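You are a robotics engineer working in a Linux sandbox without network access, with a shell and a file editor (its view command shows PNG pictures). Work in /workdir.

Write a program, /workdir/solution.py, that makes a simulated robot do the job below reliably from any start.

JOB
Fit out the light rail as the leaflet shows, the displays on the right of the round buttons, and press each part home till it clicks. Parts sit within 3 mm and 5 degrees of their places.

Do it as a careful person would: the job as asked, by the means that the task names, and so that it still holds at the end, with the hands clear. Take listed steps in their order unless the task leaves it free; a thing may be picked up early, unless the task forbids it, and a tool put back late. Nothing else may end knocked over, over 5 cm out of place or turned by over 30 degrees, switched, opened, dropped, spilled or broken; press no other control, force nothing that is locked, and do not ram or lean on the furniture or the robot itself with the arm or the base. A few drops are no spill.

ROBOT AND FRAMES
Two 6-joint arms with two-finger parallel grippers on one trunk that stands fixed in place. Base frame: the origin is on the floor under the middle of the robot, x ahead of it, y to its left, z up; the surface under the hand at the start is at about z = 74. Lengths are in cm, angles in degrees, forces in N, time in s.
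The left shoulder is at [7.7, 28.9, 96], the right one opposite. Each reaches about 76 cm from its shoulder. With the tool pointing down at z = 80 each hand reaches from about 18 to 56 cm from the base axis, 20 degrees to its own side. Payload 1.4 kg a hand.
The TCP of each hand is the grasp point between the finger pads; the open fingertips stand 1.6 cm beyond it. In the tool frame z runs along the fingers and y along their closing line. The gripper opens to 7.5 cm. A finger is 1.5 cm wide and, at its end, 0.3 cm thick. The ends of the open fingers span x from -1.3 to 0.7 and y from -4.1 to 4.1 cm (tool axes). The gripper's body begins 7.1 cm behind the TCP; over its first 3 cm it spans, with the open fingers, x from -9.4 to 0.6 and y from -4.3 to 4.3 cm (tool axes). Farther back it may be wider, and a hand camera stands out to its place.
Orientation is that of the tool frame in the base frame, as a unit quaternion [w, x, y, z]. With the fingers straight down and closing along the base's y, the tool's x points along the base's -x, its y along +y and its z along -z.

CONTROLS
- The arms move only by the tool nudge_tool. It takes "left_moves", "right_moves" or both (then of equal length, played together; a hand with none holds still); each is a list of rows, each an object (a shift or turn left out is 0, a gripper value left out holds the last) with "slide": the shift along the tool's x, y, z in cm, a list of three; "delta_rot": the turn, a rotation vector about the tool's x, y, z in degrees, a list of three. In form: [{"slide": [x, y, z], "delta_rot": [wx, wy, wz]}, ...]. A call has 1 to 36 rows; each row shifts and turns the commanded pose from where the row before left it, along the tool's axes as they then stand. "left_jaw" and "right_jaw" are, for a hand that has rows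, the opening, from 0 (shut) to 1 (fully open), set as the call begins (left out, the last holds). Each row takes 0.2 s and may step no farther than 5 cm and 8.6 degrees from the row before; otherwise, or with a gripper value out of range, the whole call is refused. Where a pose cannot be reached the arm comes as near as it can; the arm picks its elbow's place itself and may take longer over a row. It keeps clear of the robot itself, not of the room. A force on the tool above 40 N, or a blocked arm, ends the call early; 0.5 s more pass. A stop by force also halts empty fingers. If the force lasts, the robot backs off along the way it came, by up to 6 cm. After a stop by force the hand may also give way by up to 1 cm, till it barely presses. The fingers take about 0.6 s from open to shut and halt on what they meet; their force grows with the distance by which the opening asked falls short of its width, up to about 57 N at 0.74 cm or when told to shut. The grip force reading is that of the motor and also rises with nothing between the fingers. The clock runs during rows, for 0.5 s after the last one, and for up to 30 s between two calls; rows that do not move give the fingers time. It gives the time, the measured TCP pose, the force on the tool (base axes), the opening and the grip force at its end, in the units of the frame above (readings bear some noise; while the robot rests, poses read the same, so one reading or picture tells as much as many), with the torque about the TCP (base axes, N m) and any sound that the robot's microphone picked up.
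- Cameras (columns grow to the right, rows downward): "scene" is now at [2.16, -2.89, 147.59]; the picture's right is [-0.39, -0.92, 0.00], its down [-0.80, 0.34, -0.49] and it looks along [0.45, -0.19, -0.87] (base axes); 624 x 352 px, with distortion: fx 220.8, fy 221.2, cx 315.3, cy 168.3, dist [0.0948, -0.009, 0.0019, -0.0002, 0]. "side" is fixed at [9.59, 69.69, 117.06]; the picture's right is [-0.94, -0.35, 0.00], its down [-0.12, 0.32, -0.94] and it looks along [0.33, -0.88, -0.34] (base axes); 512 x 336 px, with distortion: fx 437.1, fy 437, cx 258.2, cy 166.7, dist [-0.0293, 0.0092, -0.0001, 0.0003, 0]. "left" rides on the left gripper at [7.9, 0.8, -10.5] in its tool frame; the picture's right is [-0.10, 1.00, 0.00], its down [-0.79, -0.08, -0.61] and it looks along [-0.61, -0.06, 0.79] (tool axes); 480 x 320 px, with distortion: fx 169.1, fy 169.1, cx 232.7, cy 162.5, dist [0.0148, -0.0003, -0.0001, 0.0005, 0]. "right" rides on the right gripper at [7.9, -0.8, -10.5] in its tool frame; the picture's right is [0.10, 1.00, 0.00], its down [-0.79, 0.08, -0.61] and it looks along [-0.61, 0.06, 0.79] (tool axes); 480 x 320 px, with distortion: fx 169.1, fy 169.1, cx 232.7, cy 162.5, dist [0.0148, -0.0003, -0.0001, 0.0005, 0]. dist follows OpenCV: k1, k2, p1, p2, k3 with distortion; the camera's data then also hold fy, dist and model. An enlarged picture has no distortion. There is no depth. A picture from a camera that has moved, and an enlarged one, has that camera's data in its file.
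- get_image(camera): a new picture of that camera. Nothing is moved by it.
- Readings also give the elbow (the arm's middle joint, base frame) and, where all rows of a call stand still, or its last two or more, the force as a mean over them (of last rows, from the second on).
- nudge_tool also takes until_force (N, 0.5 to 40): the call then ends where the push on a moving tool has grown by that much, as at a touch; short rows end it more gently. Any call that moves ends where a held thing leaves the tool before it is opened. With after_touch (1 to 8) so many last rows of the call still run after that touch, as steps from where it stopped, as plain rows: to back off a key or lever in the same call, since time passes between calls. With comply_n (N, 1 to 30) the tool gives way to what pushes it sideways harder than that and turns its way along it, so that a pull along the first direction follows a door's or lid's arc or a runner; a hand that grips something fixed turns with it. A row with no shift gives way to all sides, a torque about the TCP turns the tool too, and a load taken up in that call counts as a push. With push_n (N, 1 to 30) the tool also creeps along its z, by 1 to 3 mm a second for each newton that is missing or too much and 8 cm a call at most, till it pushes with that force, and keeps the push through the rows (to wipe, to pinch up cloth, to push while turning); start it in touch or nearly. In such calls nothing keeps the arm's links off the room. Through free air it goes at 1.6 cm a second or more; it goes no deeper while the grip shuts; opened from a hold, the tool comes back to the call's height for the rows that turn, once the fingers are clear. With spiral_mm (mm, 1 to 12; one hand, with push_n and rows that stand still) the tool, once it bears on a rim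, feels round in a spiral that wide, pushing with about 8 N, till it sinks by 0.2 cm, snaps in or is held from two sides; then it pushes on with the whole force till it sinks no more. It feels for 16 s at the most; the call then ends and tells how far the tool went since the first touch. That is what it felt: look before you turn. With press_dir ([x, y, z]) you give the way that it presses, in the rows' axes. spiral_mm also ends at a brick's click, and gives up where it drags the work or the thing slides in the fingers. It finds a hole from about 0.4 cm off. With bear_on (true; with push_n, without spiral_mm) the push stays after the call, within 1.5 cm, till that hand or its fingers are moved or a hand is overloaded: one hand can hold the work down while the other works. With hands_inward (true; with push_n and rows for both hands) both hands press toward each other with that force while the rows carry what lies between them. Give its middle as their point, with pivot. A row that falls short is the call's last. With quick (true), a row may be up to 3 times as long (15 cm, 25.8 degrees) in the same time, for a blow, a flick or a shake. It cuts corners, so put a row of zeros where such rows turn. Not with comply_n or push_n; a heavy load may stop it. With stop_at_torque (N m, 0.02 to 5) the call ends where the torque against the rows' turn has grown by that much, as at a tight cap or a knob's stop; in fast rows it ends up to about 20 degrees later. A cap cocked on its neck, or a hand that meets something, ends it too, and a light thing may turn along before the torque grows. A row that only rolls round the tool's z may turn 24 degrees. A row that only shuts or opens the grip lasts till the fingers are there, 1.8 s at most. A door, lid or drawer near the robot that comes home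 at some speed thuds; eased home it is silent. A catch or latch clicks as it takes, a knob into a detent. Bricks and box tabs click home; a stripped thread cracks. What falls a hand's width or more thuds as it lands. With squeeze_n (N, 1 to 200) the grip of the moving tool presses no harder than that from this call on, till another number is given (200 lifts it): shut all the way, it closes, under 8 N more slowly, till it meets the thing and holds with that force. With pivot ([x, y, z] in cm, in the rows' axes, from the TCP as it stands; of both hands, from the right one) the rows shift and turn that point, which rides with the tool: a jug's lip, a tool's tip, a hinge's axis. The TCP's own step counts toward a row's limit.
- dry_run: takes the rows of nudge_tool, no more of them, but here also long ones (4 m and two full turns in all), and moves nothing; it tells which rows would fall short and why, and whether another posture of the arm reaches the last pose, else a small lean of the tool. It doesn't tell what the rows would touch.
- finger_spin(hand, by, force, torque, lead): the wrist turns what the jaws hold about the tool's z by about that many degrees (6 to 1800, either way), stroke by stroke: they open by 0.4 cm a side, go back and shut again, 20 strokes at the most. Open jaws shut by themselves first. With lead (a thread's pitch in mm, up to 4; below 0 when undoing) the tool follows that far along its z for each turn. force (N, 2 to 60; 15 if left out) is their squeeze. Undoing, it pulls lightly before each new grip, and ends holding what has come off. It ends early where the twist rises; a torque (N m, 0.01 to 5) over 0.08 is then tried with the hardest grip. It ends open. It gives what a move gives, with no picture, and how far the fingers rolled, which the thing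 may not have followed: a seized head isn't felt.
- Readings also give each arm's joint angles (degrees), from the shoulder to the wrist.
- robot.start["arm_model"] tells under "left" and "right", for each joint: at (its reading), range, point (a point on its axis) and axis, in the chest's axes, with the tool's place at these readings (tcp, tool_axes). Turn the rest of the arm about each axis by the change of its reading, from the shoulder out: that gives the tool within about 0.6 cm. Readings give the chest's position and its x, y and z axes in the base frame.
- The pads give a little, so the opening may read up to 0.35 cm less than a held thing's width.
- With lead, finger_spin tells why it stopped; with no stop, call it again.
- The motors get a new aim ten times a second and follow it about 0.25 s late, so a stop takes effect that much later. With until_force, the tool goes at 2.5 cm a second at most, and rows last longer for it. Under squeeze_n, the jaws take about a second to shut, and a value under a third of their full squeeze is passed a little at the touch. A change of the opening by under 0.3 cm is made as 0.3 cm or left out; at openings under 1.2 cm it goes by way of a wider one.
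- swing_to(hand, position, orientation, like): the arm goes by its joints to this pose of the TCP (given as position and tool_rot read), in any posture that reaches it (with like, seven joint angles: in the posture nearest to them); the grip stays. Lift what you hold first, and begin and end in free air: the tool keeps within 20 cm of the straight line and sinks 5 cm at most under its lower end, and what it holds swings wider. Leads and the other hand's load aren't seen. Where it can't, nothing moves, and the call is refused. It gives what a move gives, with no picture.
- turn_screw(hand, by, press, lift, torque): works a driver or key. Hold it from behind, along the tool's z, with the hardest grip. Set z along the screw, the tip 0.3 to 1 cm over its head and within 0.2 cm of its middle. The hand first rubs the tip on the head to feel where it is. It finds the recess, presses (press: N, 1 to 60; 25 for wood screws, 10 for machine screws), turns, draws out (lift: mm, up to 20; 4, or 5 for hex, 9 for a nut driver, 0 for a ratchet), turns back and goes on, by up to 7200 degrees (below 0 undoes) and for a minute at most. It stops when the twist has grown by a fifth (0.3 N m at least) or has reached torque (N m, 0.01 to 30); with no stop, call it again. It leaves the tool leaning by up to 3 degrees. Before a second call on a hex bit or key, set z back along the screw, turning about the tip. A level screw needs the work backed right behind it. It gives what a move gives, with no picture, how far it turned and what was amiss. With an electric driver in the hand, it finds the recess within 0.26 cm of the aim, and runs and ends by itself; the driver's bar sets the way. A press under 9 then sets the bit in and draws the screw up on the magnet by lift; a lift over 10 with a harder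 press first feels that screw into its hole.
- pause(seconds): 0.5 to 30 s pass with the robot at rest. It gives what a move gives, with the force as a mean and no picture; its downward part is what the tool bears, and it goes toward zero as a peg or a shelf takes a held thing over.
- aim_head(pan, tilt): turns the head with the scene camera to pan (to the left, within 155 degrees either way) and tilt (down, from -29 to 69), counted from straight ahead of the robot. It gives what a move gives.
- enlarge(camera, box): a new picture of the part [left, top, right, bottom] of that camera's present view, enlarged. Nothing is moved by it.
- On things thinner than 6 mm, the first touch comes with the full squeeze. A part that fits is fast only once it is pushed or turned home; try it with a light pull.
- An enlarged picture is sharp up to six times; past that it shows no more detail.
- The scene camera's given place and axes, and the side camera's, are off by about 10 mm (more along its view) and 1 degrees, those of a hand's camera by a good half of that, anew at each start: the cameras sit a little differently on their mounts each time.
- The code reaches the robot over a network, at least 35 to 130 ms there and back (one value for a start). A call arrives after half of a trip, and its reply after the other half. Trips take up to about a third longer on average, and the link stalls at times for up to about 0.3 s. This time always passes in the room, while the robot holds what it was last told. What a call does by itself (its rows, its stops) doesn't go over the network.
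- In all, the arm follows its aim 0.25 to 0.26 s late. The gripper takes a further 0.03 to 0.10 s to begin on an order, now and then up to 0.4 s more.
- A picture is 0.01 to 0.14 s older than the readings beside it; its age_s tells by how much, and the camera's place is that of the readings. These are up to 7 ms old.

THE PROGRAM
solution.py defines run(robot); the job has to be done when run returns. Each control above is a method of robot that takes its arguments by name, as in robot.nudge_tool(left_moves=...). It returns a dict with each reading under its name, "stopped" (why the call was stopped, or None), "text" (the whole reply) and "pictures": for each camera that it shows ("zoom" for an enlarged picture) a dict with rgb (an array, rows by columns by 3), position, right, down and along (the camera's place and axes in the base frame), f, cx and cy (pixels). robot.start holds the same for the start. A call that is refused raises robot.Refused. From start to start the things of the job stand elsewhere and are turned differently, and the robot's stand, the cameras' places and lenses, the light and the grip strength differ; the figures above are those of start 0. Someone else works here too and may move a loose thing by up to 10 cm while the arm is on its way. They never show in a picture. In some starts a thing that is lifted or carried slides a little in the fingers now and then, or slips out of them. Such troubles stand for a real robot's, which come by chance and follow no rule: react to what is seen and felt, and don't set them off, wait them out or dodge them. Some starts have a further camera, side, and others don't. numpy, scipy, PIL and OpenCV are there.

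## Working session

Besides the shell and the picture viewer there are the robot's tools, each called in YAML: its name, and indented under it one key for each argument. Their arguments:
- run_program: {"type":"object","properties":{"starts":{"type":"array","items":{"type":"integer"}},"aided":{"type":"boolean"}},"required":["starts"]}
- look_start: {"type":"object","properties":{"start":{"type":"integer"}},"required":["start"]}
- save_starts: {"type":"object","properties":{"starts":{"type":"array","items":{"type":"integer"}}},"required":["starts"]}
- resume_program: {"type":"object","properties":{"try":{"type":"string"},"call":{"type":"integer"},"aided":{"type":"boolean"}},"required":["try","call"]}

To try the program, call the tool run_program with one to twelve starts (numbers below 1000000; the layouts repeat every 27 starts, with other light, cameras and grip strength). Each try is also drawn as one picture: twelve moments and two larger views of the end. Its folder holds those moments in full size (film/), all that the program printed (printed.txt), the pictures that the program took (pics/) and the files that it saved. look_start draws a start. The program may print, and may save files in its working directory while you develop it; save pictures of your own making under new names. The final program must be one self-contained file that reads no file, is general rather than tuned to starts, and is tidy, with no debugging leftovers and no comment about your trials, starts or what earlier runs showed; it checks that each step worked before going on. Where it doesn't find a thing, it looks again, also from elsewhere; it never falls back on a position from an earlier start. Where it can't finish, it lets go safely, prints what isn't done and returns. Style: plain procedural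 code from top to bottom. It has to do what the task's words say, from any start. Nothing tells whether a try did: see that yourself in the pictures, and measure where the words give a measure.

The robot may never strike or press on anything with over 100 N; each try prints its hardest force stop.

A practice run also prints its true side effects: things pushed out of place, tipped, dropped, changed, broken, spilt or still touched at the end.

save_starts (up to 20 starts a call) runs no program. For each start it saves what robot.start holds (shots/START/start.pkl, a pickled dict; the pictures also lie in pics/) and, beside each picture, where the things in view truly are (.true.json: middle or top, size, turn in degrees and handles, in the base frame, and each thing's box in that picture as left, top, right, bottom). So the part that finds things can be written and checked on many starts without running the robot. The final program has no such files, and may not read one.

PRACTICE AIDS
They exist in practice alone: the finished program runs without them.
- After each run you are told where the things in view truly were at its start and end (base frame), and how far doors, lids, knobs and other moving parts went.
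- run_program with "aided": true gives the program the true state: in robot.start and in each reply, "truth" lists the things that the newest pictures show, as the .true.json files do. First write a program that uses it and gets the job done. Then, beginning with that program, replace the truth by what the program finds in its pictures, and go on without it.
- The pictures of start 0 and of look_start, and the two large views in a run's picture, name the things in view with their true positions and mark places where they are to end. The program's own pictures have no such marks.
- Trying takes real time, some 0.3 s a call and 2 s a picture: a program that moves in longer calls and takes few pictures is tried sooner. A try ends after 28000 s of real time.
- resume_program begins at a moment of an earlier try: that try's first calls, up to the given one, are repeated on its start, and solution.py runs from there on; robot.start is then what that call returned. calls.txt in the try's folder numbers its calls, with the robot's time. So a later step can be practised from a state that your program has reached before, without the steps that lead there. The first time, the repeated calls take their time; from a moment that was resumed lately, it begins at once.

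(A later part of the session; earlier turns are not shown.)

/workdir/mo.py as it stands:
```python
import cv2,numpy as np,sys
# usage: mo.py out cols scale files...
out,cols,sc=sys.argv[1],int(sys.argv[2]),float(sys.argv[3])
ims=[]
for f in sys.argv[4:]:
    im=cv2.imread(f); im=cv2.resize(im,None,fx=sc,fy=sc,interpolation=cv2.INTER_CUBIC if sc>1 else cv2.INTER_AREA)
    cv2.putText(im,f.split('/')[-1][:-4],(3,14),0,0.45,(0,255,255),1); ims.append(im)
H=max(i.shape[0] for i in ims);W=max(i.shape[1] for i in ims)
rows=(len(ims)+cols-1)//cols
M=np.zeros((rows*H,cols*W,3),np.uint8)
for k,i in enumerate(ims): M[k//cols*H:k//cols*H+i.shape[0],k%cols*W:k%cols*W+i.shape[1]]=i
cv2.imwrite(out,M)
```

```bash
cd /workdir; mkdir -p dev; cat > dev/base0.py <<'E'
import numpy as np, pickle, time
from scipy.spatial.transform import Rotation as Ro
np.set_printoptions(precision=2,suppress=True,linewidth=170)
DOWN=np.diag([-1.,1,-1])
def rot(v): return Ro.from_rotvec(np.radians(np.array(v,float))).as_matrix()
def rvec(R): return np.degrees(Ro.from_matrix(R).as_rotvec())
def quat(R): return [float(x) for x in np.roll(Ro.from_matrix(R).as_quat(),1)]
def pose(r,h): return np.array(r[h+'_position']),Ro.from_quat(np.roll(r[h+'_tool_rot'],-1)).as_matrix()
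def ori(yaw,tilt=0): return rot([0,0,yaw])@rot([0,-tilt,0])@DOWN
LOG=[]
def swing(robot,h,p,R):
    try:
        r=robot.swing_to(hand=h,position=[float(x) for x in p],orientation=quat(R))
    except robot.Refused as e:
        print('refused',e); return None
    q,Q=pose(r,h); print('swing',h,r['t'],q-p,rvec(Q@R.T),r[h+'_joint angles'],r[h+'_wrist_force'],r['stopped']); return r
def nudge(robot,h,rows,jaw=None,**k):
    a={h+'_moves':[{'slide':[float(x) for x in s[:3]],'delta_rot':[float(x) for x in (list(s[3:]) or [0,0,0])]} for s in rows]}
    if jaw is not None:a[h+'_jaw']=jaw
    r=robot.nudge_tool(**a,**k); return r
def pic(robot,cam,tag,r=None,box=None):
    x=robot.enlarge(camera=cam,box=[int(b) for b in box]) if box else robot.get_image(camera=cam)
    p=x['pictures']['zoom' if box else cam]
    LOG.append((tag,cam,p,{k:v for k,v in (r or {}).items() if k!='pictures'},x.get('truth')))
    return x
def proj(c,P):
    d=np.array(P,float)-c['position']; x=d@c['right']/(d@c['along']); y=d@c['down']/(d@c['along'])
    k=1+c['dist'][0]*(x*x+y*y)+c['dist'][1]*(x*x+y*y)**2 if 'dist' in c else 1
    return c['cx']+c['f']*x*k,c['cy']+c['f']*y*k
def zbox(c,P,z):
    u,v=proj(c,P);H,W=c['rgb'].shape[:2]; w=W/z/2;h=H/z/2
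    u=np.clip(u,w,W-w);v=np.clip(v,h,H-h)
    return [u-w,v-h,u+w,v+h]
E
cat dev/base0.py > solution.py; cat >> solution.py <<'E'
def run(robot):
    s=robot.start; sc=s['pictures']['scene']; sd=s['pictures']['side']
    t0=time.time()
    r=swing(robot,'left',[30,45,100],ori(0))
    x=pic(robot,'scene','all'); print(x.keys(),x['text'])
    for y in (2,-16,-35): pic(robot,'scene','rail',box=zbox(sc,[45,y,76],6))
    pic(robot,'scene','leaf',box=zbox(sc,[70,-16,84],4.5))
    print('real',time.time()-t0)
    for yaw,jaw in ((0,1),(-70,1),(-70,0)):
        r=swing(robot,'left',[30,14,88],ori(yaw+20)); r=nudge(robot,'left',[[0,0,0]]*5,jaw)
        pic(robot,'side','hand',r,box=zbox(sd,[30,14,98],2))
        pic(robot,'scene','hand',r,box=zbox(sc,[32,14,96],3))
        pic(robot,'left','f',r)
        pic(robot,'left','fz',r,box=[160,105,320,212])
    print('real',time.time()-t0)
    r=nudge(robot,'left',[[0,0,0]]*5,1)
    r=swing(robot,'left',[45,0,82],ori(-90))
    p0,R0=pose(r,'left')
    for row in [[0,0,0]]*3+[[.1,0,0]]*6+[[-.1,0,0]]*8+[[0,.1,0]]*6+[[0,-.1,0]]*8+[[0,0,.1]]*6+[[0,0,-.1]]*8+[[0,0,0,0,0,1]]*4+[[0,0,0,0,0,-1]]*4:
        r=nudge(robot,'left',[row]); p,R=pose(r,'left'); print(row,R0.T@(p-p0),rvec(R0.T@R),r['left_wrist_force'],r['left_joint angles'])
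    print('real',time.time()-t0)
    pic(robot,'left','f',r)
    pic(robot,'left','fz',r,box=[120,60,360,220])
    pic(robot,'scene','f',r)
    pickle.dump(LOG,open('log.pkl','wb'))
E
```

```text
(no output)
```

run_program:
  starts: [0]
  aided: true

```text
start 0: the program ran to its end; ended at 55 s after 82 calls; force stops 0; side effects: none; picture: runs/004_start0/film.png
truly, at the start (base frame, cm): end terminator middle [50.6, -11.6, 75.0], turned -92.0 degrees; zone controller middle [55.9, -20.3, 75.6], turned 61.0 degrees; light module middle [55.2, -36.9, 75.3], turned -49.0 degrees; blank cover middle [28.4, -26.8, 75.1], turned -165.0 degrees; light module middle [48.0, 20.3, 75.3], turned 5.0 degrees; blank cover middle [67.0, -45.2, 75.1], turned -157.0 degrees; light module middle [30.7, -15.3, 75.3], turned 12.0 degrees; blank cover middle [30.5, -46.3, 75.1], turned -71.0 degrees; light module middle [36.7, 6.8, 75.3], turned 33.0 degrees; end terminator middle [33.2, -4.4, 75.0], turned 87.0 degrees; beacon middle [64.8, 11.4, 75.5], turned 26.0 degrees
truly, at the end (base frame, cm): end terminator middle [50.6, -11.6, 75.0], turned -92.0 degrees; zone controller middle [55.9, -20.3, 75.6], turned 61.0 degrees; light module middle [55.2, -36.9, 75.3], turned -49.0 degrees; blank cover middle [28.4, -26.8, 75.1], turned -165.0 degrees; light module middle [48.0, 20.3, 75.3], turned 5.0 degrees; blank cover middle [67.0, -45.2, 75.1], turned -157.0 degrees; light module middle [30.7, -15.3, 75.3], turned 12.0 degrees; blank cover middle [30.5, -46.3, 75.1], turned -71.0 degrees; light module middle [36.7, 6.8, 75.3], turned 33.0 degrees; end terminator middle [33.2, -4.4, 75.0], turned 87.0 degrees; beacon middle [64.8,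 11.4, 75.5], turned 26.0 degrees; leaflet middle [75.4, -15.9, 87.3], turned -97.0 degrees
0, 0.1] [-0.15 -0.16  0.38] [0.24 0.08 0.65] [-2.0, 1.6, -0.6] [41.7, 69.4, 0.0, 32.6, 77.8, 89.9, -48.6]
[0, 0, 0.1] [-0.15 -0.15  0.42] [0.24 0.08 0.65] [-0.9, 1.3, 0.1] [41.7, 69.5, 0.0, 32.7, 77.7, 89.9, -48.6]
[0, 0, 0.1] [-0.06 -0.25  0.71] [0.49 0.32 0.65] [-2.0, 2.4, 0.0] [41.7, 69.3, 0.0, 33.7, 77.1, 89.9, -48.6]
[0, 0, 0.1] [-0.05 -0.22  0.73] [0.49 0.32 0.65] [-1.5, 1.4, -0.5] [41.7, 69.3, 0.0, 33.7, 77.1, 89.9, -48.6]
[0, 0, 0.1] [-0.1  -0.31  0.88] [0.41 0.24 0.65] [1.1, -1.2, 0.2] [41.7, 69.1, 0.0, 34.4, 76.5, 89.9, -48.5]
[0, 0, 0.1] [-0.13 -0.22  0.99] [0.33 0.16 0.65] [2.6, -2.3, 0.2] [41.7, 69.2, 0.0, 34.4, 76.3, 89.9, -48.5]
[0, 0, -0.1] [-0.1  -0.32  1.04] [0.49 0.32 0.65] [1.2, -1.7, -0.7] [41.7, 69.1, 0.0, 34.7, 76.2, 89.9, -48.5]
[0, 0, -0.1] [-0.15 -0.22  0.83] [0.33 0.16 0.65] [2.8, -2.8, -0.2] [41.7, 69.3, 0.0, 34.0, 76.6, 89.9, -48.5]
[0, 0, -0.1] [-0.15 -0.22  0.79] [0.33 0.16 0.65] [-1.3, 0.2, -0.3] [41.7, 69.3, 0.0, 33.7, 76.8, 89.9, -48.5]
[0, 0, -0.1] [-0.17 -0.19  0.7 ] [0.33 0.16 0.65] [-1.9, 0.8, 0.0] [41.7, 69.4, 0.0, 33.3, 77.1, 89.9, -48.5]
[0, 0, -0.1] [-0.12 -0.13  0.69] [0.33 0.16 0.57] [-1.5, 0.8, -0.3] [41.6, 69.4, 0.0, 33.3, 77.1, 89.9, -48.5]
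[0, 0, -0.1] [-0.16 -0.1   0.4 ] [0.24 0.08 0.65] [-0.9, 0.6, 0.4] [41.6, 69.6, 0.0, 32.3, 77.9, 89.9, -48.5]
[0, 0, -0.1] [-0.22 -0.11  0.22] [ 0.16 -0.    0.65] [1.9, -1.4, -0.2] [41.7, 69.6, 0.0, 31.9, 78.2, 89.9, -48.5]
[0, 0, -0.1] [-0.17 -0.11  0.24] [0.33 0.16 0.65] [-2.8, 1.8, 0.1] [41.7, 69.7, 0.0, 31.7, 78.4, 89.9, -48.5]
[0, 0, 0, 0, 0, 1] [-0.05 -0.24  0.28] [0.41 0.24 1.13] [0.0, -0.1, -0.9] [41.7, 69.0, 0.0, 33.3, 77.8, 89.9, -48.9]
[0, 0, 0, 0, 0, 1] [-0.06 -0.25  0.25] [0.49 0.48 2.27] [2.3, -0.8, -0.4] [41.8, 68.9, 0.0, 33.4, 77.9, 89.9, -50.0]
[0, 0, 0, 0, 0, 1] [-0.12 -0.2   0.01] [0.25 0.07 3.24] [-2.9, 2.8, 1.2] [41.8, 68.1, 0.0, 34.4, 77.3, 89.9, -50.9]
[0, 0, 0, 0, 0, 1] [-0.04 -0.29  0.24] [0.42 0.23 4.05] [-0.7, 1.3, -0.8] [41.8, 67.5, 0.0, 36.1, 76.4, 89.9, -51.8]
[0, 0, 0, 0, 0, -1] [-0.2  -0.14 -0.05] [ 0.17 -0.01  3.81] [0.5, -1.6, 0.1] [41.9, 68.2, 0.0, 34.1, 77.3, 89.9, -51.5]
[0, 0, 0, 0, 0, -1] [-0.07 -0.22  0.29] [0.49 0.32 2.75] [3.1, -2.8, 0.4] [41.8, 68.6, 0.0, 34.1, 77.4, 89.9, -50.5]
[0, 0, 0, 0, 0, -1] [-0.09 -0.14  0.08] [0.33 0.16 1.94] [0.9, 0.1, 0.0] [41.7, 69.1, 0.0, 32.8, 78.1, 89.9, -49.8]
[0, 0, 0, 0, 0, -1] [-0.11 -0.16  0.12] [0.25 0.08 0.81] [2.2, -1.5, 0.2] [41.6, 69.2, 0.0, 32.5, 78.1, 89.9, -48.7]
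real 34.67598247528076
```

```bash
cd /workdir; d=$(ls -d runs/* | tail -1); echo $d; ls $d; cat $d/printed.txt; python3 mo.py v/a.png 3 1 $(ls $d/pics/*.png | tail -n +5 | head -9);  python3 mo.py v/b.png 3 1 $(ls $d/pics/*.png | tail -n +14)
```

```text
runs/004_start0
calls.txt
film
film.png
log.pkl
pics
printed.txt
solution.py
swing left 1.5 [ 0.05  0.1  -0.05] [0.46 0.11 0.34] [-27.8, 11.0, 0.0, 88.0, 80.8, 90.4, -27.4] [2.2, 1.8, 0.6] None
dict_keys(['stopped', 'text', 'taken', 'truth', 'pictures']) taken
real 2.6800649166107178
swing left 3.1 [ 0.09 -0.09  0.11] [-0.36  0.05 -0.3 ] [27.2, 13.9, 0.0, 112.0, 54.0, 89.7, 46.9] [-0.3, -0.2, 0.9] None
swing left 6.0 [-0.02 -0.08  0.03] [-0.2  -0.16  0.31] [35.9, 16.7, 0.0, 108.5, 54.6, 89.9, -13.8] [-1.0, 0.9, 0.0] None
swing left 8.4 [-0.02 -0.09  0.04] [-0.15 -0.06  0.31] [35.9, 16.7, 0.0, 108.5, 54.6, 89.9, -13.8] [-0.9, 0.9, -0.7] None
real 10.99028730392456
swing left 14.1 [-0.01 -0.04  0.36] [-0.32 -0.32  0.49] [41.4, 69.1, 0.0, 32.3, 78.1, 89.9, -48.1] [0.0, 1.5, 1.0] None
[0, 0, 0] [ 0.05 -0.05  0.14] [0.24 0.08 0.16] [0.7, -1.0, 0.7] [41.4, 69.3, 0.0, 32.4, 78.2, 89.9, -48.3]
[0, 0, 0] [ 0.05 -0.05  0.14] [0.24 0.08 0.16] [-0.2, -0.4, 1.3] [41.4, 69.3, 0.0, 32.4, 78.2, 89.9, -48.3]
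[0, 0, 0] [ 0.05 -0.06  0.15] [0.32 0.16 0.16] [0.5, 0.3, 1.3] [41.4, 69.3, 0.0, 32.4, 78.2, 89.9, -48.3]
[0.1, 0, 0] [ 0.05 -0.06  0.16] [0.32 0.16 0.16] [-0.5, -0.6, -0.5] [41.4, 69.3, 0.0, 32.4, 78.2, 89.9, -48.3]
[0.1, 0, 0] [ 0.28 -0.14  0.53] [0.57 0.41 0.16] [-1.0, 0.7, -0.5] [41.3, 69.0, 0.0, 33.9, 77.3, 89.9, -48.4]
[0.1, 0, 0] [ 0.33 -0.07  0.55] [0.57 0.41 0.16] [1.5, -1.8, -1.5] [41.2, 68.8, 0.0, 34.2, 77.1, 89.9, -48.5]
[0.1, 0, 0] [ 0.47 -0.13  0.48] [0.57 0.41 0.16] [-1.8, 1.2, -0.1] [41.1, 68.1, 0.0, 35.5, 76.6, 89.9, -48.6]
[0.1, 0, 0] [0.46 0.02 0.4 ] [0.32 0.16 0.16] [-1.3, 0.2, -0.6] [41.0, 68.2, 0.0, 35.1, 76.7, 89.9, -48.7]
[0.1, 0, 0] [ 0.64 -0.04  0.5 ] [0.57 0.41 0.16] [2.3, -2.4, -0.5] [40.9, 67.8, 0.0, 36.1, 76.3, 89.9, -48.8]
[-0.1, 0, 0] [ 0.64 -0.08  0.46] [0.57 0.41 0.16] [3.2, -1.6, 0.4] [40.9, 67.7, 0.0, 36.3, 76.2, 89.9, -48.8]
[-0.1, 0, 0] [ 0.49 -0.01  0.24] [0.32 0.16 0.32] [-1.3, 1.6, 0.3] [41.0, 67.9, 0.0, 35.4, 76.6, 89.9, -48.8]
[-0.1, 0, 0] [0.35 0.03 0.22] [0.24 0.08 0.32] [-2.9, 2.3, -0.8] [41.1, 68.2, 0.0, 34.7, 76.9, 89.9, -48.8]
[-0.1, 0, 0] [0.17 0.01 0.3 ] [0.24 0.08 0.49] [-2.9, 3.1, -0.9] [41.3, 68.7, 0.0, 33.9, 77.2, 89.9, -48.7]
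[-0.1, 0, 0] [ 0.09 -0.08  0.29] [0.24 0.08 0.65] [-0.1, -0.6, 1.0] [41.4, 68.6, 0.0, 34.0, 77.1, 89.9, -48.7]
[-0.1, 0, 0] [ 0.1  -0.05  0.39] [0.24 0.08 0.65] [-2.1, 1.8, -0.8] [41.4, 68.9, 0.0, 33.8, 77.2, 89.9, -48.7]
[-0.1, 0, 0] [-0.08  0.06  0.28] [ 0.16 -0.    0.65] [-2.5, 2.3, -0.2] [41.4, 69.8, 0.0, 31.7, 78.3, 89.9, -48.7]
[-0.1, 0, 0] [-0.18 -0.    0.25] [ 0.16 -0.    0.65] [-1.5, 2.7, 0.3] [41.6, 69.8, 0.0, 31.5, 78.3, 89.9, -48.7]
[0, 0.1, 0] [-0.23  0.12  0.26] [ 0.16 -0.    0.65] [-1.2, 1.3, 0.1] [41.5, 70.7, 0.0, 29.8, 79.2, 89.9, -48.7]
[0, 0.1, 0] [-0.23  0.24  0.28] [0.24 0.08 0.65] [-2.8, 3.0, 0.1] [41.5, 72.2, 0.0, 26.9, 80.7, 89.9, -48.7]
[0, 0.1, 0] [-0.25  0.26  0.26] [0.24 0.08 0.65] [-1.7, 2.3, 0.0] [41.4, 72.2, 0.0, 26.9, 80.6, 89.9, -48.7]
[0, 0.1, 0] [-0.31  0.47  0.19] [ 0.16 -0.    0.49] [0.2, -0.4, 0.9] [41.4, 73.7, 0.0, 23.6, 82.3, 89.9, -48.7]
[0, 0.1, 0] [-0.28  0.49  0.1 ] [ 0.16 -0.    0.49] [0.2, -0.5, 0.5] [41.3, 74.3, 0.0, 22.3, 83.2, 89.9, -48.7]
[0, 0.1, 0] [-0.27  0.5   0.13] [0.24 0.08 0.49] [-0.1, -0.5, 1.1] [41.3, 74.3, 0.0, 22.3, 83.1, 89.9, -48.7]
[0, -0.1, 0] [-0.27  0.47  0.2 ] [0.24 0.08 0.49] [-1.4, 1.1, -0.2] [41.3, 74.6, 0.0, 21.9, 83.3, 89.9, -48.7]
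[0, -0.1, 0] [-0.24  0.33  0.42] [0.41 0.24 0.65] [-1.3, 0.0, -0.8] [41.4, 73.8, 0.0, 24.0, 82.2, 89.9, -48.7]
[0, -0.1, 0] [-0.23  0.26  0.43] [0.32 0.32 0.65] [-0.5, 1.5, -0.3] [41.4, 72.5, 0.0, 26.7, 80.7, 89.9, -48.7]
[0, -0.1, 0] [-0.24  0.27  0.42] [0.32 0.32 0.65] [-0.9, 0.8, -0.4] [41.4, 72.5, 0.0, 26.7, 80.7, 89.9, -48.7]
[0, -0.1, 0] [-0.17  0.07  0.51] [0.41 0.41 0.65] [2.6, -2.9, -0.1] [41.5, 71.5, 0.0, 28.9, 79.7, 89.9, -48.7]
[0, -0.1, 0] [-0.1  -0.01  0.61] [0.49 0.49 0.65] [2.0, -1.6, -0.2] [41.5, 71.0, 0.0, 30.2, 79.1, 89.9, -48.7]
[0, -0.1, 0] [-0.1  -0.15  0.51] [0.49 0.32 0.65] [3.7, -3.1, -0.2] [41.6, 70.0, 0.0, 31.9, 78.3, 89.9, -48.6]
[0, -0.1, 0] [-0.02 -0.32  0.51] [0.49 0.49 0.65] [4.1, -3.1, -0.3] [41.7, 69.1, 0.0, 33.6, 77.5, 89.9, -48.5]
[0, 0, 0.1] [-0.15 -0.16  0.38] [0.24 0.08 0.65] [-2.0, 1.6, -0.6] [41.7, 69.4, 0.0, 32.6, 77.8, 89.9, -48.6]
[0, 0, 0.1] [-0.15 -0.15  0.42] [0.24 0.08 0.65] [-0.9, 1.3, 0.1] [41.7, 69.5, 0.0, 32.7, 77.7, 89.9, -48.6]
[0, 0, 0.1] [-0.06 -0.25  0.71] [0.49 0.32 0.65] [-2.0, 2.4, 0.0] [41.7, 69.3, 0.0, 33.7, 77.1, 89.9, -48.6]
[0, 0, 0.1] [-0.05 -0.22  0.73] [0.49 0.32 0.65] [-1.5, 1.4, -0.5] [41.7, 69.3, 0.0, 33.7, 77.1, 89.9, -48.6]
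[0, 0, 0.1] [-0.1  -0.31  0.88] [0.41 0.24 0.65] [1.1, -1.2, 0.2] [41.7, 69.1, 0.0, 34.4, 76.5, 89.9, -48.5]
[0, 0, 0.1] [-0.13 -0.22  0.99] [0.33 0.16 0.65] [2.6, -2.3, 0.2] [41.7, 69.2, 0.0, 34.4, 76.3, 89.9, -48.5]
[0, 0, -0.1] [-0.1  -0.32  1.04] [0.49 0.32 0.65] [1.2, -1.7, -0.7] [41.7, 69.1, 0.0, 34.7, 76.2, 89.9, -48.5]
[0, 0, -0.1] [-0.15 -0.22  0.83] [0.33 0.16 0.65] [2.8, -2.8, -0.2] [41.7, 69.3, 0.0, 34.0, 76.6, 89.9, -48.5]
[0, 0, -0.1] [-0.15 -0.22  0.79] [0.33 0.16 0.65] [-1.3, 0.2, -0.3] [41.7, 69.3, 0.0, 33.7, 76.8, 89.9, -48.5]
[0, 0, -0.1] [-0.17 -0.19  0.7 ] [0.33 0.16 0.65] [-1.9, 0.8, 0.0] [41.7, 69.4, 0.0, 33.3, 77.1, 89.9, -48.5]
[0, 0, -0.1] [-0.12 -0.13  0.69] [0.33 0.16 0.57] [-1.5, 0.8, -0.3] [41.6, 69.4, 0.0, 33.3, 77.1, 89.9, -48.5]
[0, 0, -0.1] [-0.16 -0.1   0.4 ] [0.24 0.08 0.65] [-0.9, 0.6, 0.4] [41.6, 69.6, 0.0, 32.3, 77.9, 89.9, -48.5]
[0, 0, -0.1] [-0.22 -0.11  0.22] [ 0.16 -0.    0.65] [1.9, -1.4, -0.2] [41.7, 69.6, 0.0, 31.9, 78.2, 89.9, -48.5]
[0, 0, -0.1] [-0.17 -0.11  0.24] [0.33 0.16 0.65] [-2.8, 1.8, 0.1] [41.7, 69.7, 0.0, 31.7, 78.4, 89.9, -48.5]
[0, 0, 0, 0, 0, 1] [-0.05 -0.24  0.28] [0.41 0.24 1.13] [0.0, -0.1, -0.9] [41.7, 69.0, 0.0, 33.3, 77.8, 89.9, -48.9]
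[0, 0, 0, 0, 0, 1] [-0.06 -0.25  0.25] [0.49 0.48 2.27] [2.3, -0.8, -0.4] [41.8, 68.9, 0.0, 33.4, 77.9, 89.9, -50.0]
[0, 0, 0, 0, 0, 1] [-0.12 -0.2   0.01] [0.25 0.07 3.24] [-2.9, 2.8, 1.2] [41.8, 68.1, 0.0, 34.4, 77.3, 89.9, -50.9]
[0, 0, 0, 0, 0, 1] [-0.04 -0.29  0.24] [0.42 0.23 4.05] [-0.7, 1.3, -0.8] [41.8, 67.5, 0.0, 36.1, 76.4, 89.9, -51.8]
[0, 0, 0, 0, 0, -1] [-0.2  -0.14 -0.05] [ 0.17 -0.01  3.81] [0.5, -1.6, 0.1] [41.9, 68.2, 0.0, 34.1, 77.3, 89.9, -51.5]
[0, 0, 0, 0, 0, -1] [-0.07 -0.22  0.29] [0.49 0.32 2.75] [3.1, -2.8, 0.4] [41.8, 68.6, 0.0, 34.1, 77.4, 89.9, -50.5]
[0, 0, 0, 0, 0, -1] [-0.09 -0.14  0.08] [0.33 0.16 1.94] [0.9, 0.1, 0.0] [41.7, 69.1, 0.0, 32.8, 78.1, 89.9, -49.8]
[0, 0, 0, 0, 0, -1] [-0.11 -0.16  0.12] [0.25 0.08 0.81] [2.2, -1.5, 0.2] [41.6, 69.2, 0.0, 32.5, 78.1, 89.9, -48.7]
real 34.67598247528076
```

View /workdir/v/a.png

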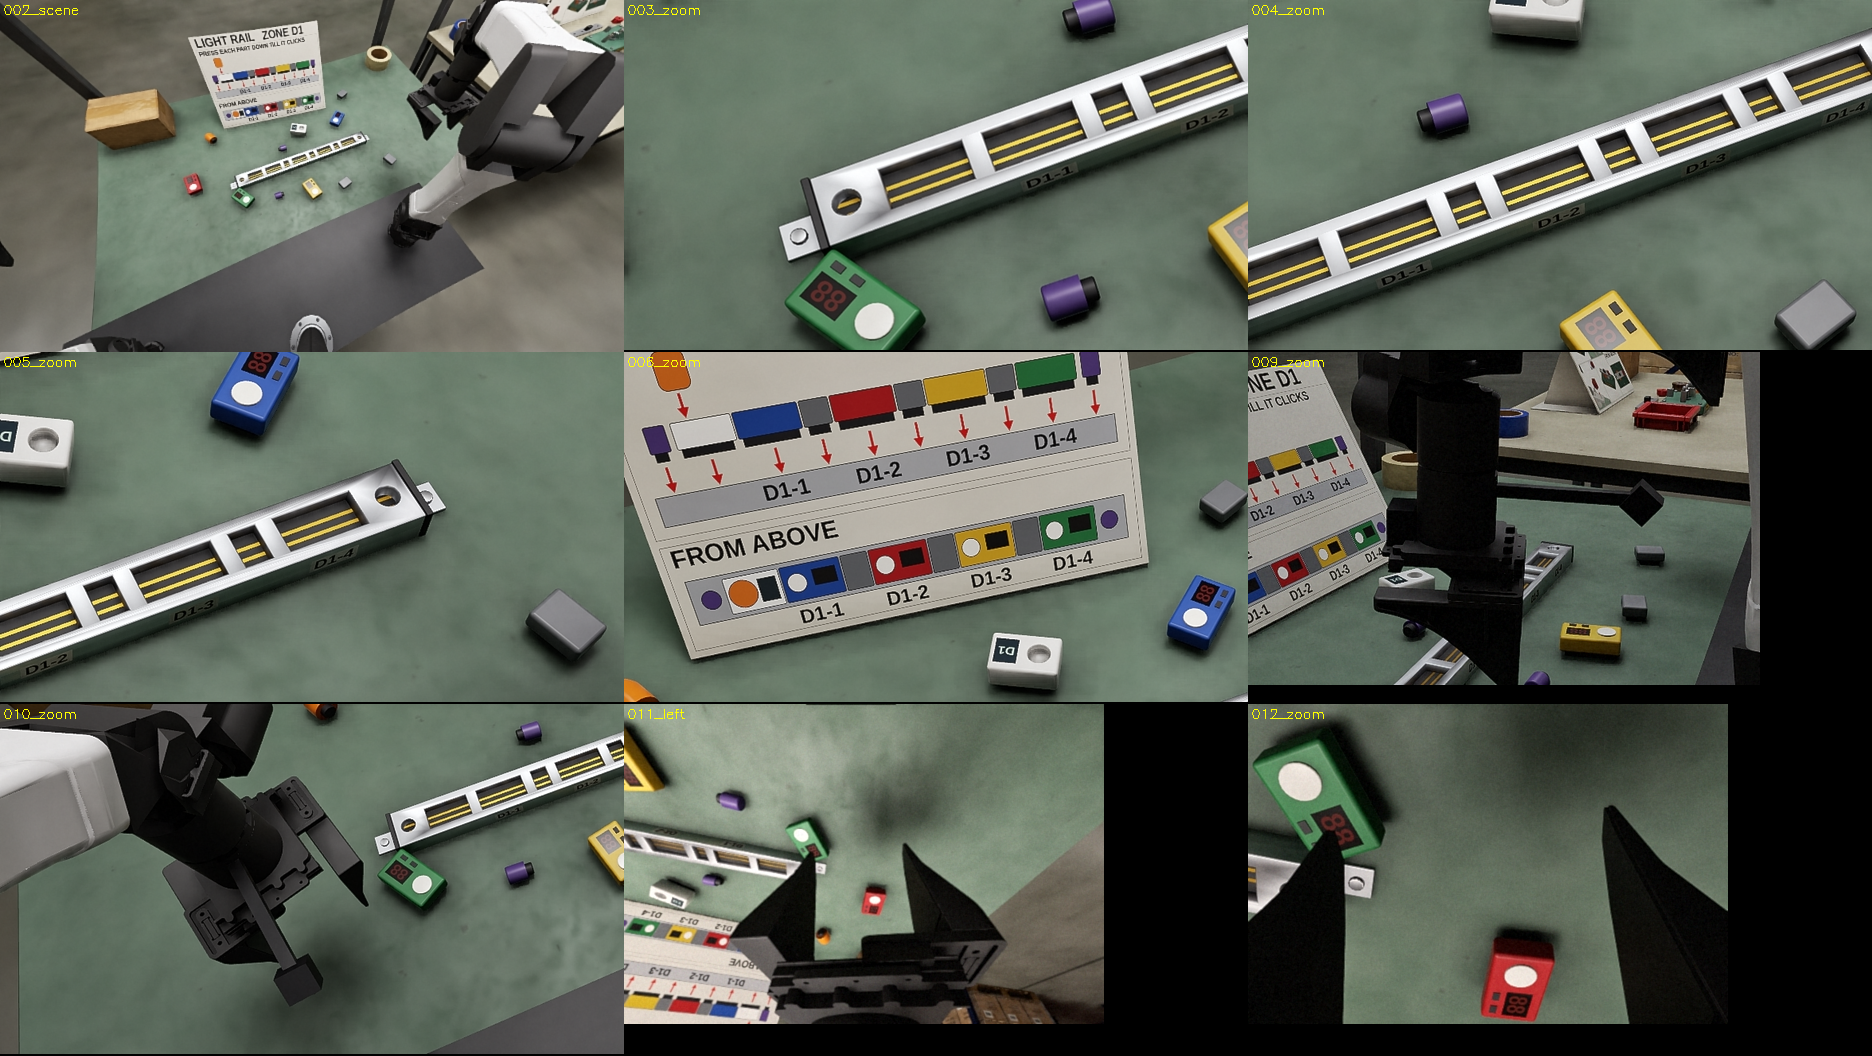

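View /workdir/v/b.png

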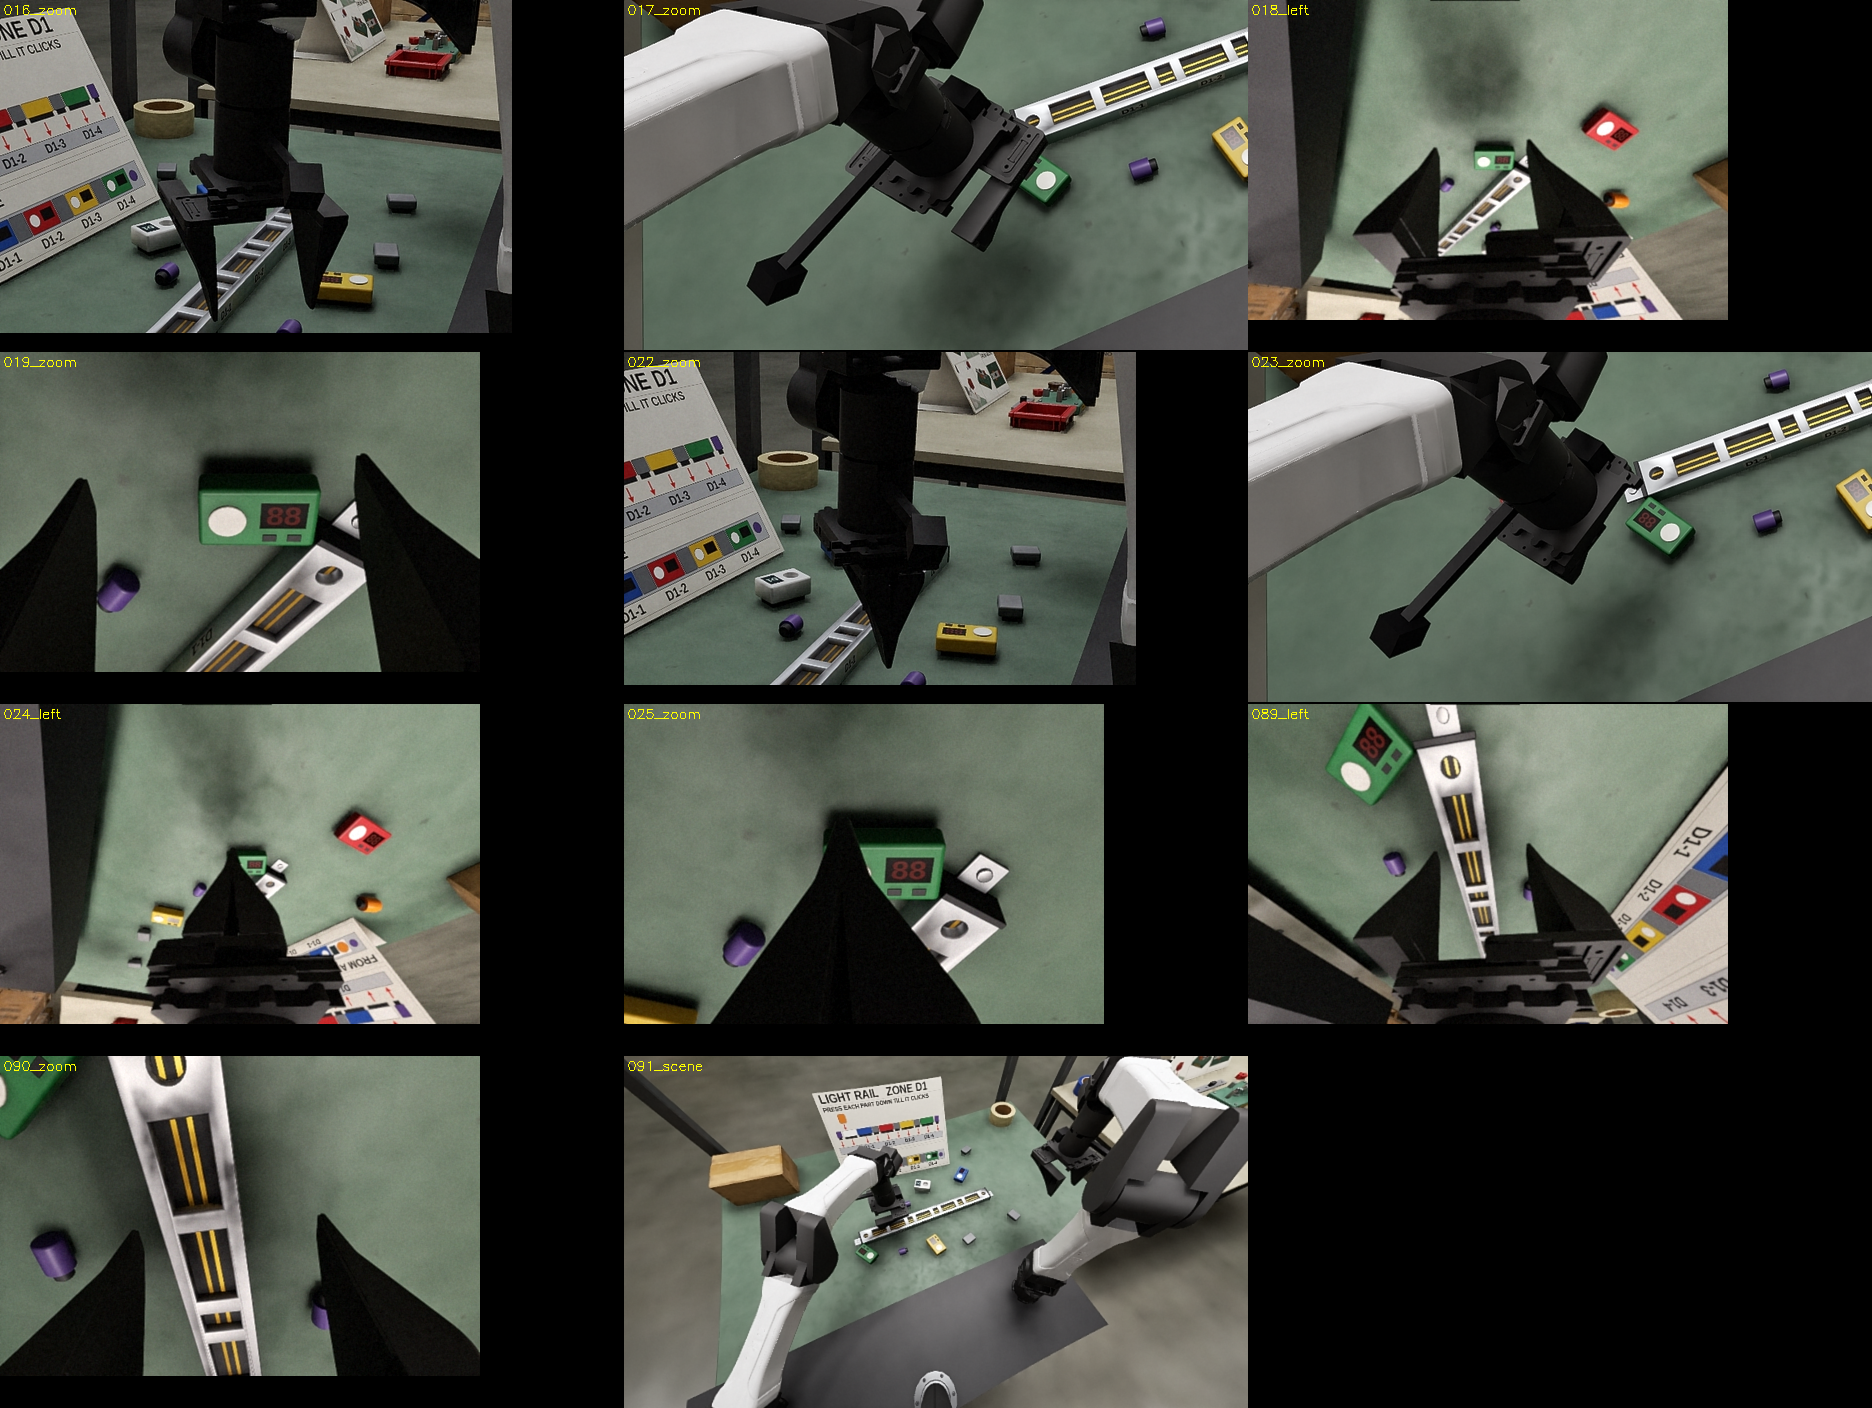

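```bash
cd /workdir; cat dev/base0.py > solution.py; cat >> solution.py <<'E'
def run(robot):
    s=robot.start
    for h,y in (('left',52),('right',-52)): r=swing(robot,h,[24,y,100],ori(0))
    r=robot.aim_head(pan=-5,tilt=55)
    x=pic(robot,'scene','all',r); sc=x['pictures']['scene']; T=x['truth']; T=T['things'] if isinstance(T,dict) else T
    for X in (36,62):
        for Y in (28,-8,-44): pic(robot,'scene','tile',r,box=zbox(sc,[X,Y,75],4))
    for h,y in (('left',30),('right',-30)):
        for t in T:
            c=np.array(t['centre'])
            if (c[1]>0)!=(y>0) or t['name']=='leaflet': continue
            d=c[:2]-[6,y]; n=np.linalg.norm(d)
            if n>62: continue
            R=ori(np.degrees(np.arctan2(d[1],d[0])),max(0,(n-45)*2.3))
            r=swing(robot,h,[c[0],c[1],82],R)
            if r is None: continue
            r=robot.pause(seconds=0.5)
            x=pic(robot,h,t['name'],r); pic(robot,h,t['name']+' z',r,box=zbox(x['pictures'][h],c,3))
        r=swing(robot,h,[28,y,92],ori(0))
        for j in (1,.5,0):
            r=nudge(robot,h,[[0,0,0]]*4,j); pic(robot,h,'fing',r,box=[173,110,293,190])
        r=swing(robot,h,[24,y*52/30,100],ori(0))
    pickle.dump(LOG,open('log.pkl','wb'))
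    print('\n'*1500)
E
```

```text
(no output)
```

run_program:
  starts: [0,2,10,16]
  aided: true

```text
start 0: the program ran to its end; ended at 42 s after 66 calls; force stops 0; side effects: none; picture: runs/005_start0/film.png
truly, at the start (base frame, cm): end terminator middle [50.6, -11.6, 75.0], turned -92.0 degrees; zone controller middle [55.9, -20.3, 75.6], turned 61.0 degrees; light module middle [55.2, -36.9, 75.3], turned -49.0 degrees; blank cover middle [28.4, -26.8, 75.1], turned -165.0 degrees; light module middle [48.0, 20.3, 75.3], turned 5.0 degrees; blank cover middle [67.0, -45.2, 75.1], turned -157.0 degrees; light module middle [30.7, -15.3, 75.3], turned 12.0 degrees; blank cover middle [30.5, -46.3, 75.1], turned -71.0 degrees; light module middle [36.7, 6.8, 75.3], turned 33.0 degrees; end terminator middle [33.2, -4.4, 75.0], turned 87.0 degrees; beacon middle [64.8, 11.4, 75.5], turned 26.0 degrees
truly, at the end (base frame, cm): end terminator middle [50.6, -11.6, 75.0], turned -92.0 degrees; zone controller middle [59.1, -27.6, 75.6], turned 64.0 degrees; light module middle [55.2, -36.9, 75.3], turned -49.0 degrees; blank cover middle [28.4, -26.8, 75.1], turned -165.0 degrees; light module middle [48.0, 20.3, 75.3], turned 5.0 degrees; blank cover middle [67.0, -45.2, 75.1], turned -157.0 degrees; light module middle [30.7, -15.3, 75.3], turned 12.0 degrees; blank cover middle [30.5, -46.3, 75.1], turned -71.0 degrees; light module middle [36.7, 6.8, 75.3], turned 33.0 degrees; end terminator middle [33.2, -4.4, 75.0], turned 87.0 degrees; beacon middle [64.8, 11.4, 75.5], turned 26.0 degrees
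89.8, -0.2] [-4.2, -2.1, -0.6] None
swing right 21.9 [0.02 0.09 0.09] [-0.06  0.02  0.32] [11.1, 58.8, 0.0, 52.3, 55.6, 90.0, -0.2] [-0.1, 0.2, 0.1] None
swing right 24.0 [-0.01  0.07 -0.21] [-0.3  -0.03  0.12] [-7.8, 58.6, 0.0, 53.2, 57.4, 90.3, 0.0] [3.5, -0.5, -0.2] None
swing right 26.7 [-0.07 -0.01 -0.02] [0.23 0.02 0.01] [8.0, 11.8, 0.0, 130.9, 37.4, 89.8, -0.1] [1.5, -0.1, -0.9] None
swing right 28.9 [0.07 0.09 0.05] [ 0.17 -0.19 -0.16] [30.8, 22.9, 0.0, 115.2, 41.6, 90.0, 0.2] [-0.7, -1.2, 0.1] None
swing right 31.5 [ 0.01 -0.16  0.07] [-0.43 -0.23  0.28] [-33.6, 24.1, 0.0, 113.3, 42.2, 90.3, -0.2] [-0.9, 1.9, 0.0] None
swing right 34.2 [-0.05  0.13  0.  ] [ 0.17  0.19 -0.19] [43.3, 39.5, 0.0, 88.4, 52.1, 89.7, 0.3] [-1.6, -2.1, 0.8] None
swing right 36.6 [ 0.19 -0.07 -0.04] [-0.57 -0.34  0.57] [0.3, 0.1, 0.0, 118.4, 61.2, 90.6, -0.2] [1.1, 1.1, 0.1] None
swing right 42.4 [ 0.02 -0.07 -0.06] [-0.34  0.   -0.23] [-44.4, 9.2, 0.0, 90.2, 80.3, 90.2, -44.2] [-1.1, 1.3, -1.6] None

start 2: the program ran to its end; ended at 43 s after 62 calls; force stops 0; side effects: none; picture: runs/005_start2/film.png
truly, at the start (base frame, cm): end terminator middle [55.6, 3.9, 75.0], turned -61.0 degrees; zone controller middle [62.9, -4.5, 75.6], turned -76.0 degrees; light module middle [30.3, -21.1, 75.3], turned 41.0 degrees; blank cover middle [56.4, -27.5, 75.1], turned 49.0 degrees; light module middle [44.2, 21.2, 75.3], turned 136.0 degrees; blank cover middle [64.7, -53.9, 75.1], turned -43.0 degrees; light module middle [42.0, -4.0, 75.3], turned -174.0 degrees; blank cover middle [44.0, -44.5, 75.1], turned 56.0 degrees; light module middle [54.6, -13.2, 75.3], turned 70.0 degrees; end terminator middle [34.2, 21.0, 75.0], turned 18.0 degrees; beacon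 middle [62.0, 19.4, 75.5], turned 0.0 degrees
truly, at the end (base frame, cm): end terminator middle [55.6, 3.9, 75.0], turned -61.0 degrees; zone controller middle [62.9, -4.5, 75.6], turned -76.0 degrees; light module middle [30.3, -21.1, 75.3], turned 41.0 degrees; blank cover middle [56.4, -27.5, 75.1], turned 49.0 degrees; light module middle [44.2, 21.2, 75.3], turned 136.0 degrees; blank cover middle [64.7, -53.9, 75.1], turned -43.0 degrees; light module middle [42.0, -4.0, 75.3], turned -174.0 degrees; blank cover middle [44.0, -44.5, 75.1], turned 56.0 degrees; light module middle [54.6, -13.2, 75.3], turned 70.0 degrees; end terminator middle [34.2, 21.0, 75.0], turned 18.0 degrees; beacon middle [62.0, 19.4, 75.5], turned 0.0 degrees
 61.8, 90.1, -0.5] [1.5, -0.5, 0.2] None
swing left 21.6 [-0.02  0.09 -0.04] [0.57 0.11 0.  ] [-44.4, 9.1, 0.0, 90.3, 80.3, 90.5, -44.4] [-0.9, -1.4, -1.5] None
swing right 23.1 [0.   0.06 0.03] [ 0.7   0.01 -0.08] [19.9, 17.7, 0.0, 122.8, 39.4, 89.4, -0.2] [0.0, 0.5, 1.1] None
swing right 25.9 [0.03 0.05 0.08] [-0.19 -0.2   0.02] [3.0, 58.3, 0.0, 53.1, 55.7, 90.2, 0.1] [-4.4, -0.6, 0.2] None
swing right 28.4 [ 0.11  0.   -0.01] [ 0.36 -0.   -0.09] [35.7, 56.4, 0.0, 57.8, 65.6, 89.7, 0.0] [-3.2, -1.7, 0.5] None
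swing right 31.0 [ 0.08 -0.11 -0.06] [-0.56  0.1   0.02] [-20.8, 46.8, 0.0, 75.8, 57.3, 90.5, 0.1] [3.0, -0.8, 0.5] None
swing right 33.4 [0.11 0.   0.12] [ 0.25 -0.22 -0.12] [19.0, 58.5, 0.0, 53.0, 53.5, 89.8, 0.1] [-3.5, -1.3, -0.1] None
swing right 36.1 [ 0.14 -0.02  0.01] [-0.23 -0.11  0.11] [0.1, 0.2, 0.0, 118.2, 61.5, 90.2, 0.0] [1.1, -1.4, 1.2] None
swing right 42.5 [ 0.01 -0.07  0.04] [-0.57  0.11 -0.23] [-44.3, 9.1, 0.0, 90.2, 80.4, 90.5, -44.1] [-1.5, 1.1, -0.9] None

start 10: the program ran to its end; ended at 46 s after 70 calls; force stops 0; side effects: none; picture: runs/005_start10/film.png
truly, at the start (base frame, cm): end terminator middle [30.8, 4.6, 75.0], turned -82.0 degrees; zone controller middle [28.8, 13.3, 75.6], turned -40.0 degrees; light module middle [50.6, -36.3, 75.3], turned -159.0 degrees; blank cover middle [67.8, -33.9, 75.1], turned 159.0 degrees; light module middle [44.4, 35.9, 75.3], turned 78.0 degrees; blank cover middle [61.7, -8.8, 75.1], turned 140.0 degrees; light module middle [54.3, -23.1, 75.3], turned -25.0 degrees; blank cover middle [37.7, 6.3, 75.1], turned -151.0 degrees; light module middle [58.8, 40.8, 75.3], turned 35.0 degrees; end terminator middle [55.3, 20.9, 75.0], turned -53.0 degrees; beacon middle [59.8, 12.5, 75.5], turned -57.0 degrees
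truly, at the end (base frame, cm): end terminator middle [30.8, 4.6, 75.0], turned -82.0 degrees; zone controller middle [28.8, 13.3, 75.6], turned -40.0 degrees; light module middle [50.6, -36.3, 75.3], turned -159.0 degrees; blank cover middle [67.8, -33.9, 75.1], turned 159.0 degrees; light module middle [44.4, 35.9, 75.3], turned 78.0 degrees; blank cover middle [61.7, -8.8, 75.1], turned 140.0 degrees; light module middle [54.3, -23.1, 75.3], turned -25.0 degrees; blank cover middle [37.7, 6.3, 75.1], turned -151.0 degrees; light module middle [58.8, 40.8, 75.3], turned 35.0 degrees; end terminator middle [55.3, 20.9, 75.0], turned -53.0 degrees; beacon middle [59.8, 12.5, 75.5], turned -57.0 degrees
9.8, 0.2] [-1.9, -0.1, 0.4] None
swing left 22.9 [ 0.12  0.01 -0.05] [ 0.34 -0.46  0.  ] [0.1, -0.1, 0.0, 118.5, 61.2, 90.3, 0.1] [1.7, -0.2, 0.0] None
swing left 29.2 [ 0.03  0.14 -0.03] [0.46 0.11 0.34] [-44.4, 9.3, 0.0, 90.1, 80.3, 90.5, -44.2] [-1.9, -2.0, -0.9] None
swing right 30.6 [ 0.12 -0.06  0.33] [ 0.19 -0.6   0.24] [-8.2, 57.8, 0.0, 54.2, 67.3, 89.7, -0.3] [-0.1, 0.6, 0.3] None
swing right 32.9 [-0.07  0.02  0.13] [-0.11  0.24  0.16] [-3.6, 62.6, 0.0, 51.5, 27.2, 89.9, -0.2] [-4.5, 1.3, 0.2] None
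swing right 35.2 [ 0.05  0.03 -0.15] [ 0.29 -0.07  0.19] [20.7, 61.2, 0.0, 52.6, 32.4, 89.6, -0.1] [4.7, 1.4, -0.4] None
swing right 37.4 [ 0.    0.07 -0.2 ] [-0.17 -0.15  0.26] [8.3, 58.4, 0.0, 53.6, 59.1, 90.2, -0.1] [-1.0, 0.2, 0.5] None
swing right 40.2 [ 0.18 -0.09 -0.04] [-0.23 -0.57  0.11] [0.0, -0.2, 0.0, 118.5, 61.1, 90.2, -0.1] [0.2, 0.2, -0.2] None
swing right 46.4 [-0.03 -0.08  0.04] [-0.69  0.   -0.11] [-44.3, 8.9, 0.0, 90.3, 80.3, 90.6, -44.2] [-0.8, 0.8, -0.9] None

start 16: the program ran to its end; ended at 47 s after 70 calls; force stops 0; side effects: none; picture: runs/005_start16/film.png
truly, at the start (base frame, cm): end terminator middle [53.2, 27.7, 75.0], turned 112.0 degrees; zone controller middle [54.8, -34.8, 75.6], turned 147.0 degrees; light module middle [38.1, -30.1, 75.3], turned 19.0 degrees; blank cover middle [37.6, -48.5, 75.1], turned 87.0 degrees; light module middle [41.2, 25.8, 75.3], turned 119.0 degrees; blank cover middle [35.1, -40.4, 75.1], turned 162.0 degrees; light module middle [54.4, 1.2, 75.3], turned 135.0 degrees; blank cover middle [41.7, -10.0, 75.1], turned -64.0 degrees; light module middle [33.5, -3.1, 75.3], turned -38.0 degrees; end terminator middle [55.4, -6.4, 75.0], turned 92.0 degrees; beacon middle [54.9, -16.1, 75.5], turned 169.0 degrees
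truly, at the end (base frame, cm): end terminator middle [53.2, 27.7, 75.0], turned 112.0 degrees; zone controller middle [54.8, -34.8, 75.6], turned 147.0 degrees; light module middle [38.1, -30.1, 75.3], turned 19.0 degrees; blank cover middle [37.6, -48.5, 75.1], turned 87.0 degrees; light module middle [41.2, 25.8, 75.3], turned 119.0 degrees; blank cover middle [35.1, -40.4, 75.1], turned 162.0 degrees; light module middle [54.4, 1.2, 75.3], turned 135.0 degrees; blank cover middle [41.7, -10.0, 75.1], turned -64.0 degrees; light module middle [33.5, -3.1, 75.3], turned -38.0 degrees; end terminator middle [55.4, -6.4, 75.0], turned 92.0 degrees; beacon middle [54.9, -16.1, 75.5], turned 169.0 degrees
9.9, 0.0] [1.6, 0.1, -0.3] None
swing right 26.3 [ 0.02 -0.06  0.  ] [-0.28 -0.16  0.22] [-30.3, 37.7, 0.0, 91.5, 50.5, 90.2, -0.2] [-1.0, 1.1, 0.6] None
swing right 28.6 [ 0.02 -0.05 -0.01] [ 0.06  0.34 -0.03] [-19.7, 27.4, 0.0, 108.7, 44.3, 90.0, 0.0] [1.3, -0.6, -0.6] None
swing right 31.3 [0.11 0.08 0.07] [ 0.42 -0.25 -0.3 ] [29.2, 47.0, 0.0, 74.9, 57.7, 89.8, 0.2] [1.4, 0.5, 0.2] None
swing right 33.5 [ 0.07 -0.08 -0.06] [-0.02  0.36 -0.47] [44.1, 42.1, 0.0, 84.2, 54.1, 89.8, 0.2] [2.2, 1.8, -1.0] None
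swing right 35.9 [-0.03  0.08  0.13] [ 0.01 -0.06  0.04] [25.6, 59.1, 0.0, 52.7, 45.6, 90.0, 0.0] [1.7, 2.0, -0.3] None
swing right 38.1 [-0.03  0.09 -0.21] [-0.05 -0.04  0.34] [16.0, 58.7, 0.0, 53.0, 54.8, 90.1, -0.1] [-1.7, -0.8, -0.5] None
swing right 40.9 [ 0.03 -0.06  0.  ] [-0.23  0.11  0.23] [0.0, 0.1, 0.0, 118.3, 61.6, 90.2, -0.2] [2.0, -0.1, 0.1] None
swing right 46.9 [ 0.01 -0.13  0.04] [-0.69  0.23 -0.34] [-44.3, 9.2, 0.0, 90.0, 80.5, 90.6, -43.9] [-1.1, 1.8, -1.0] None
```

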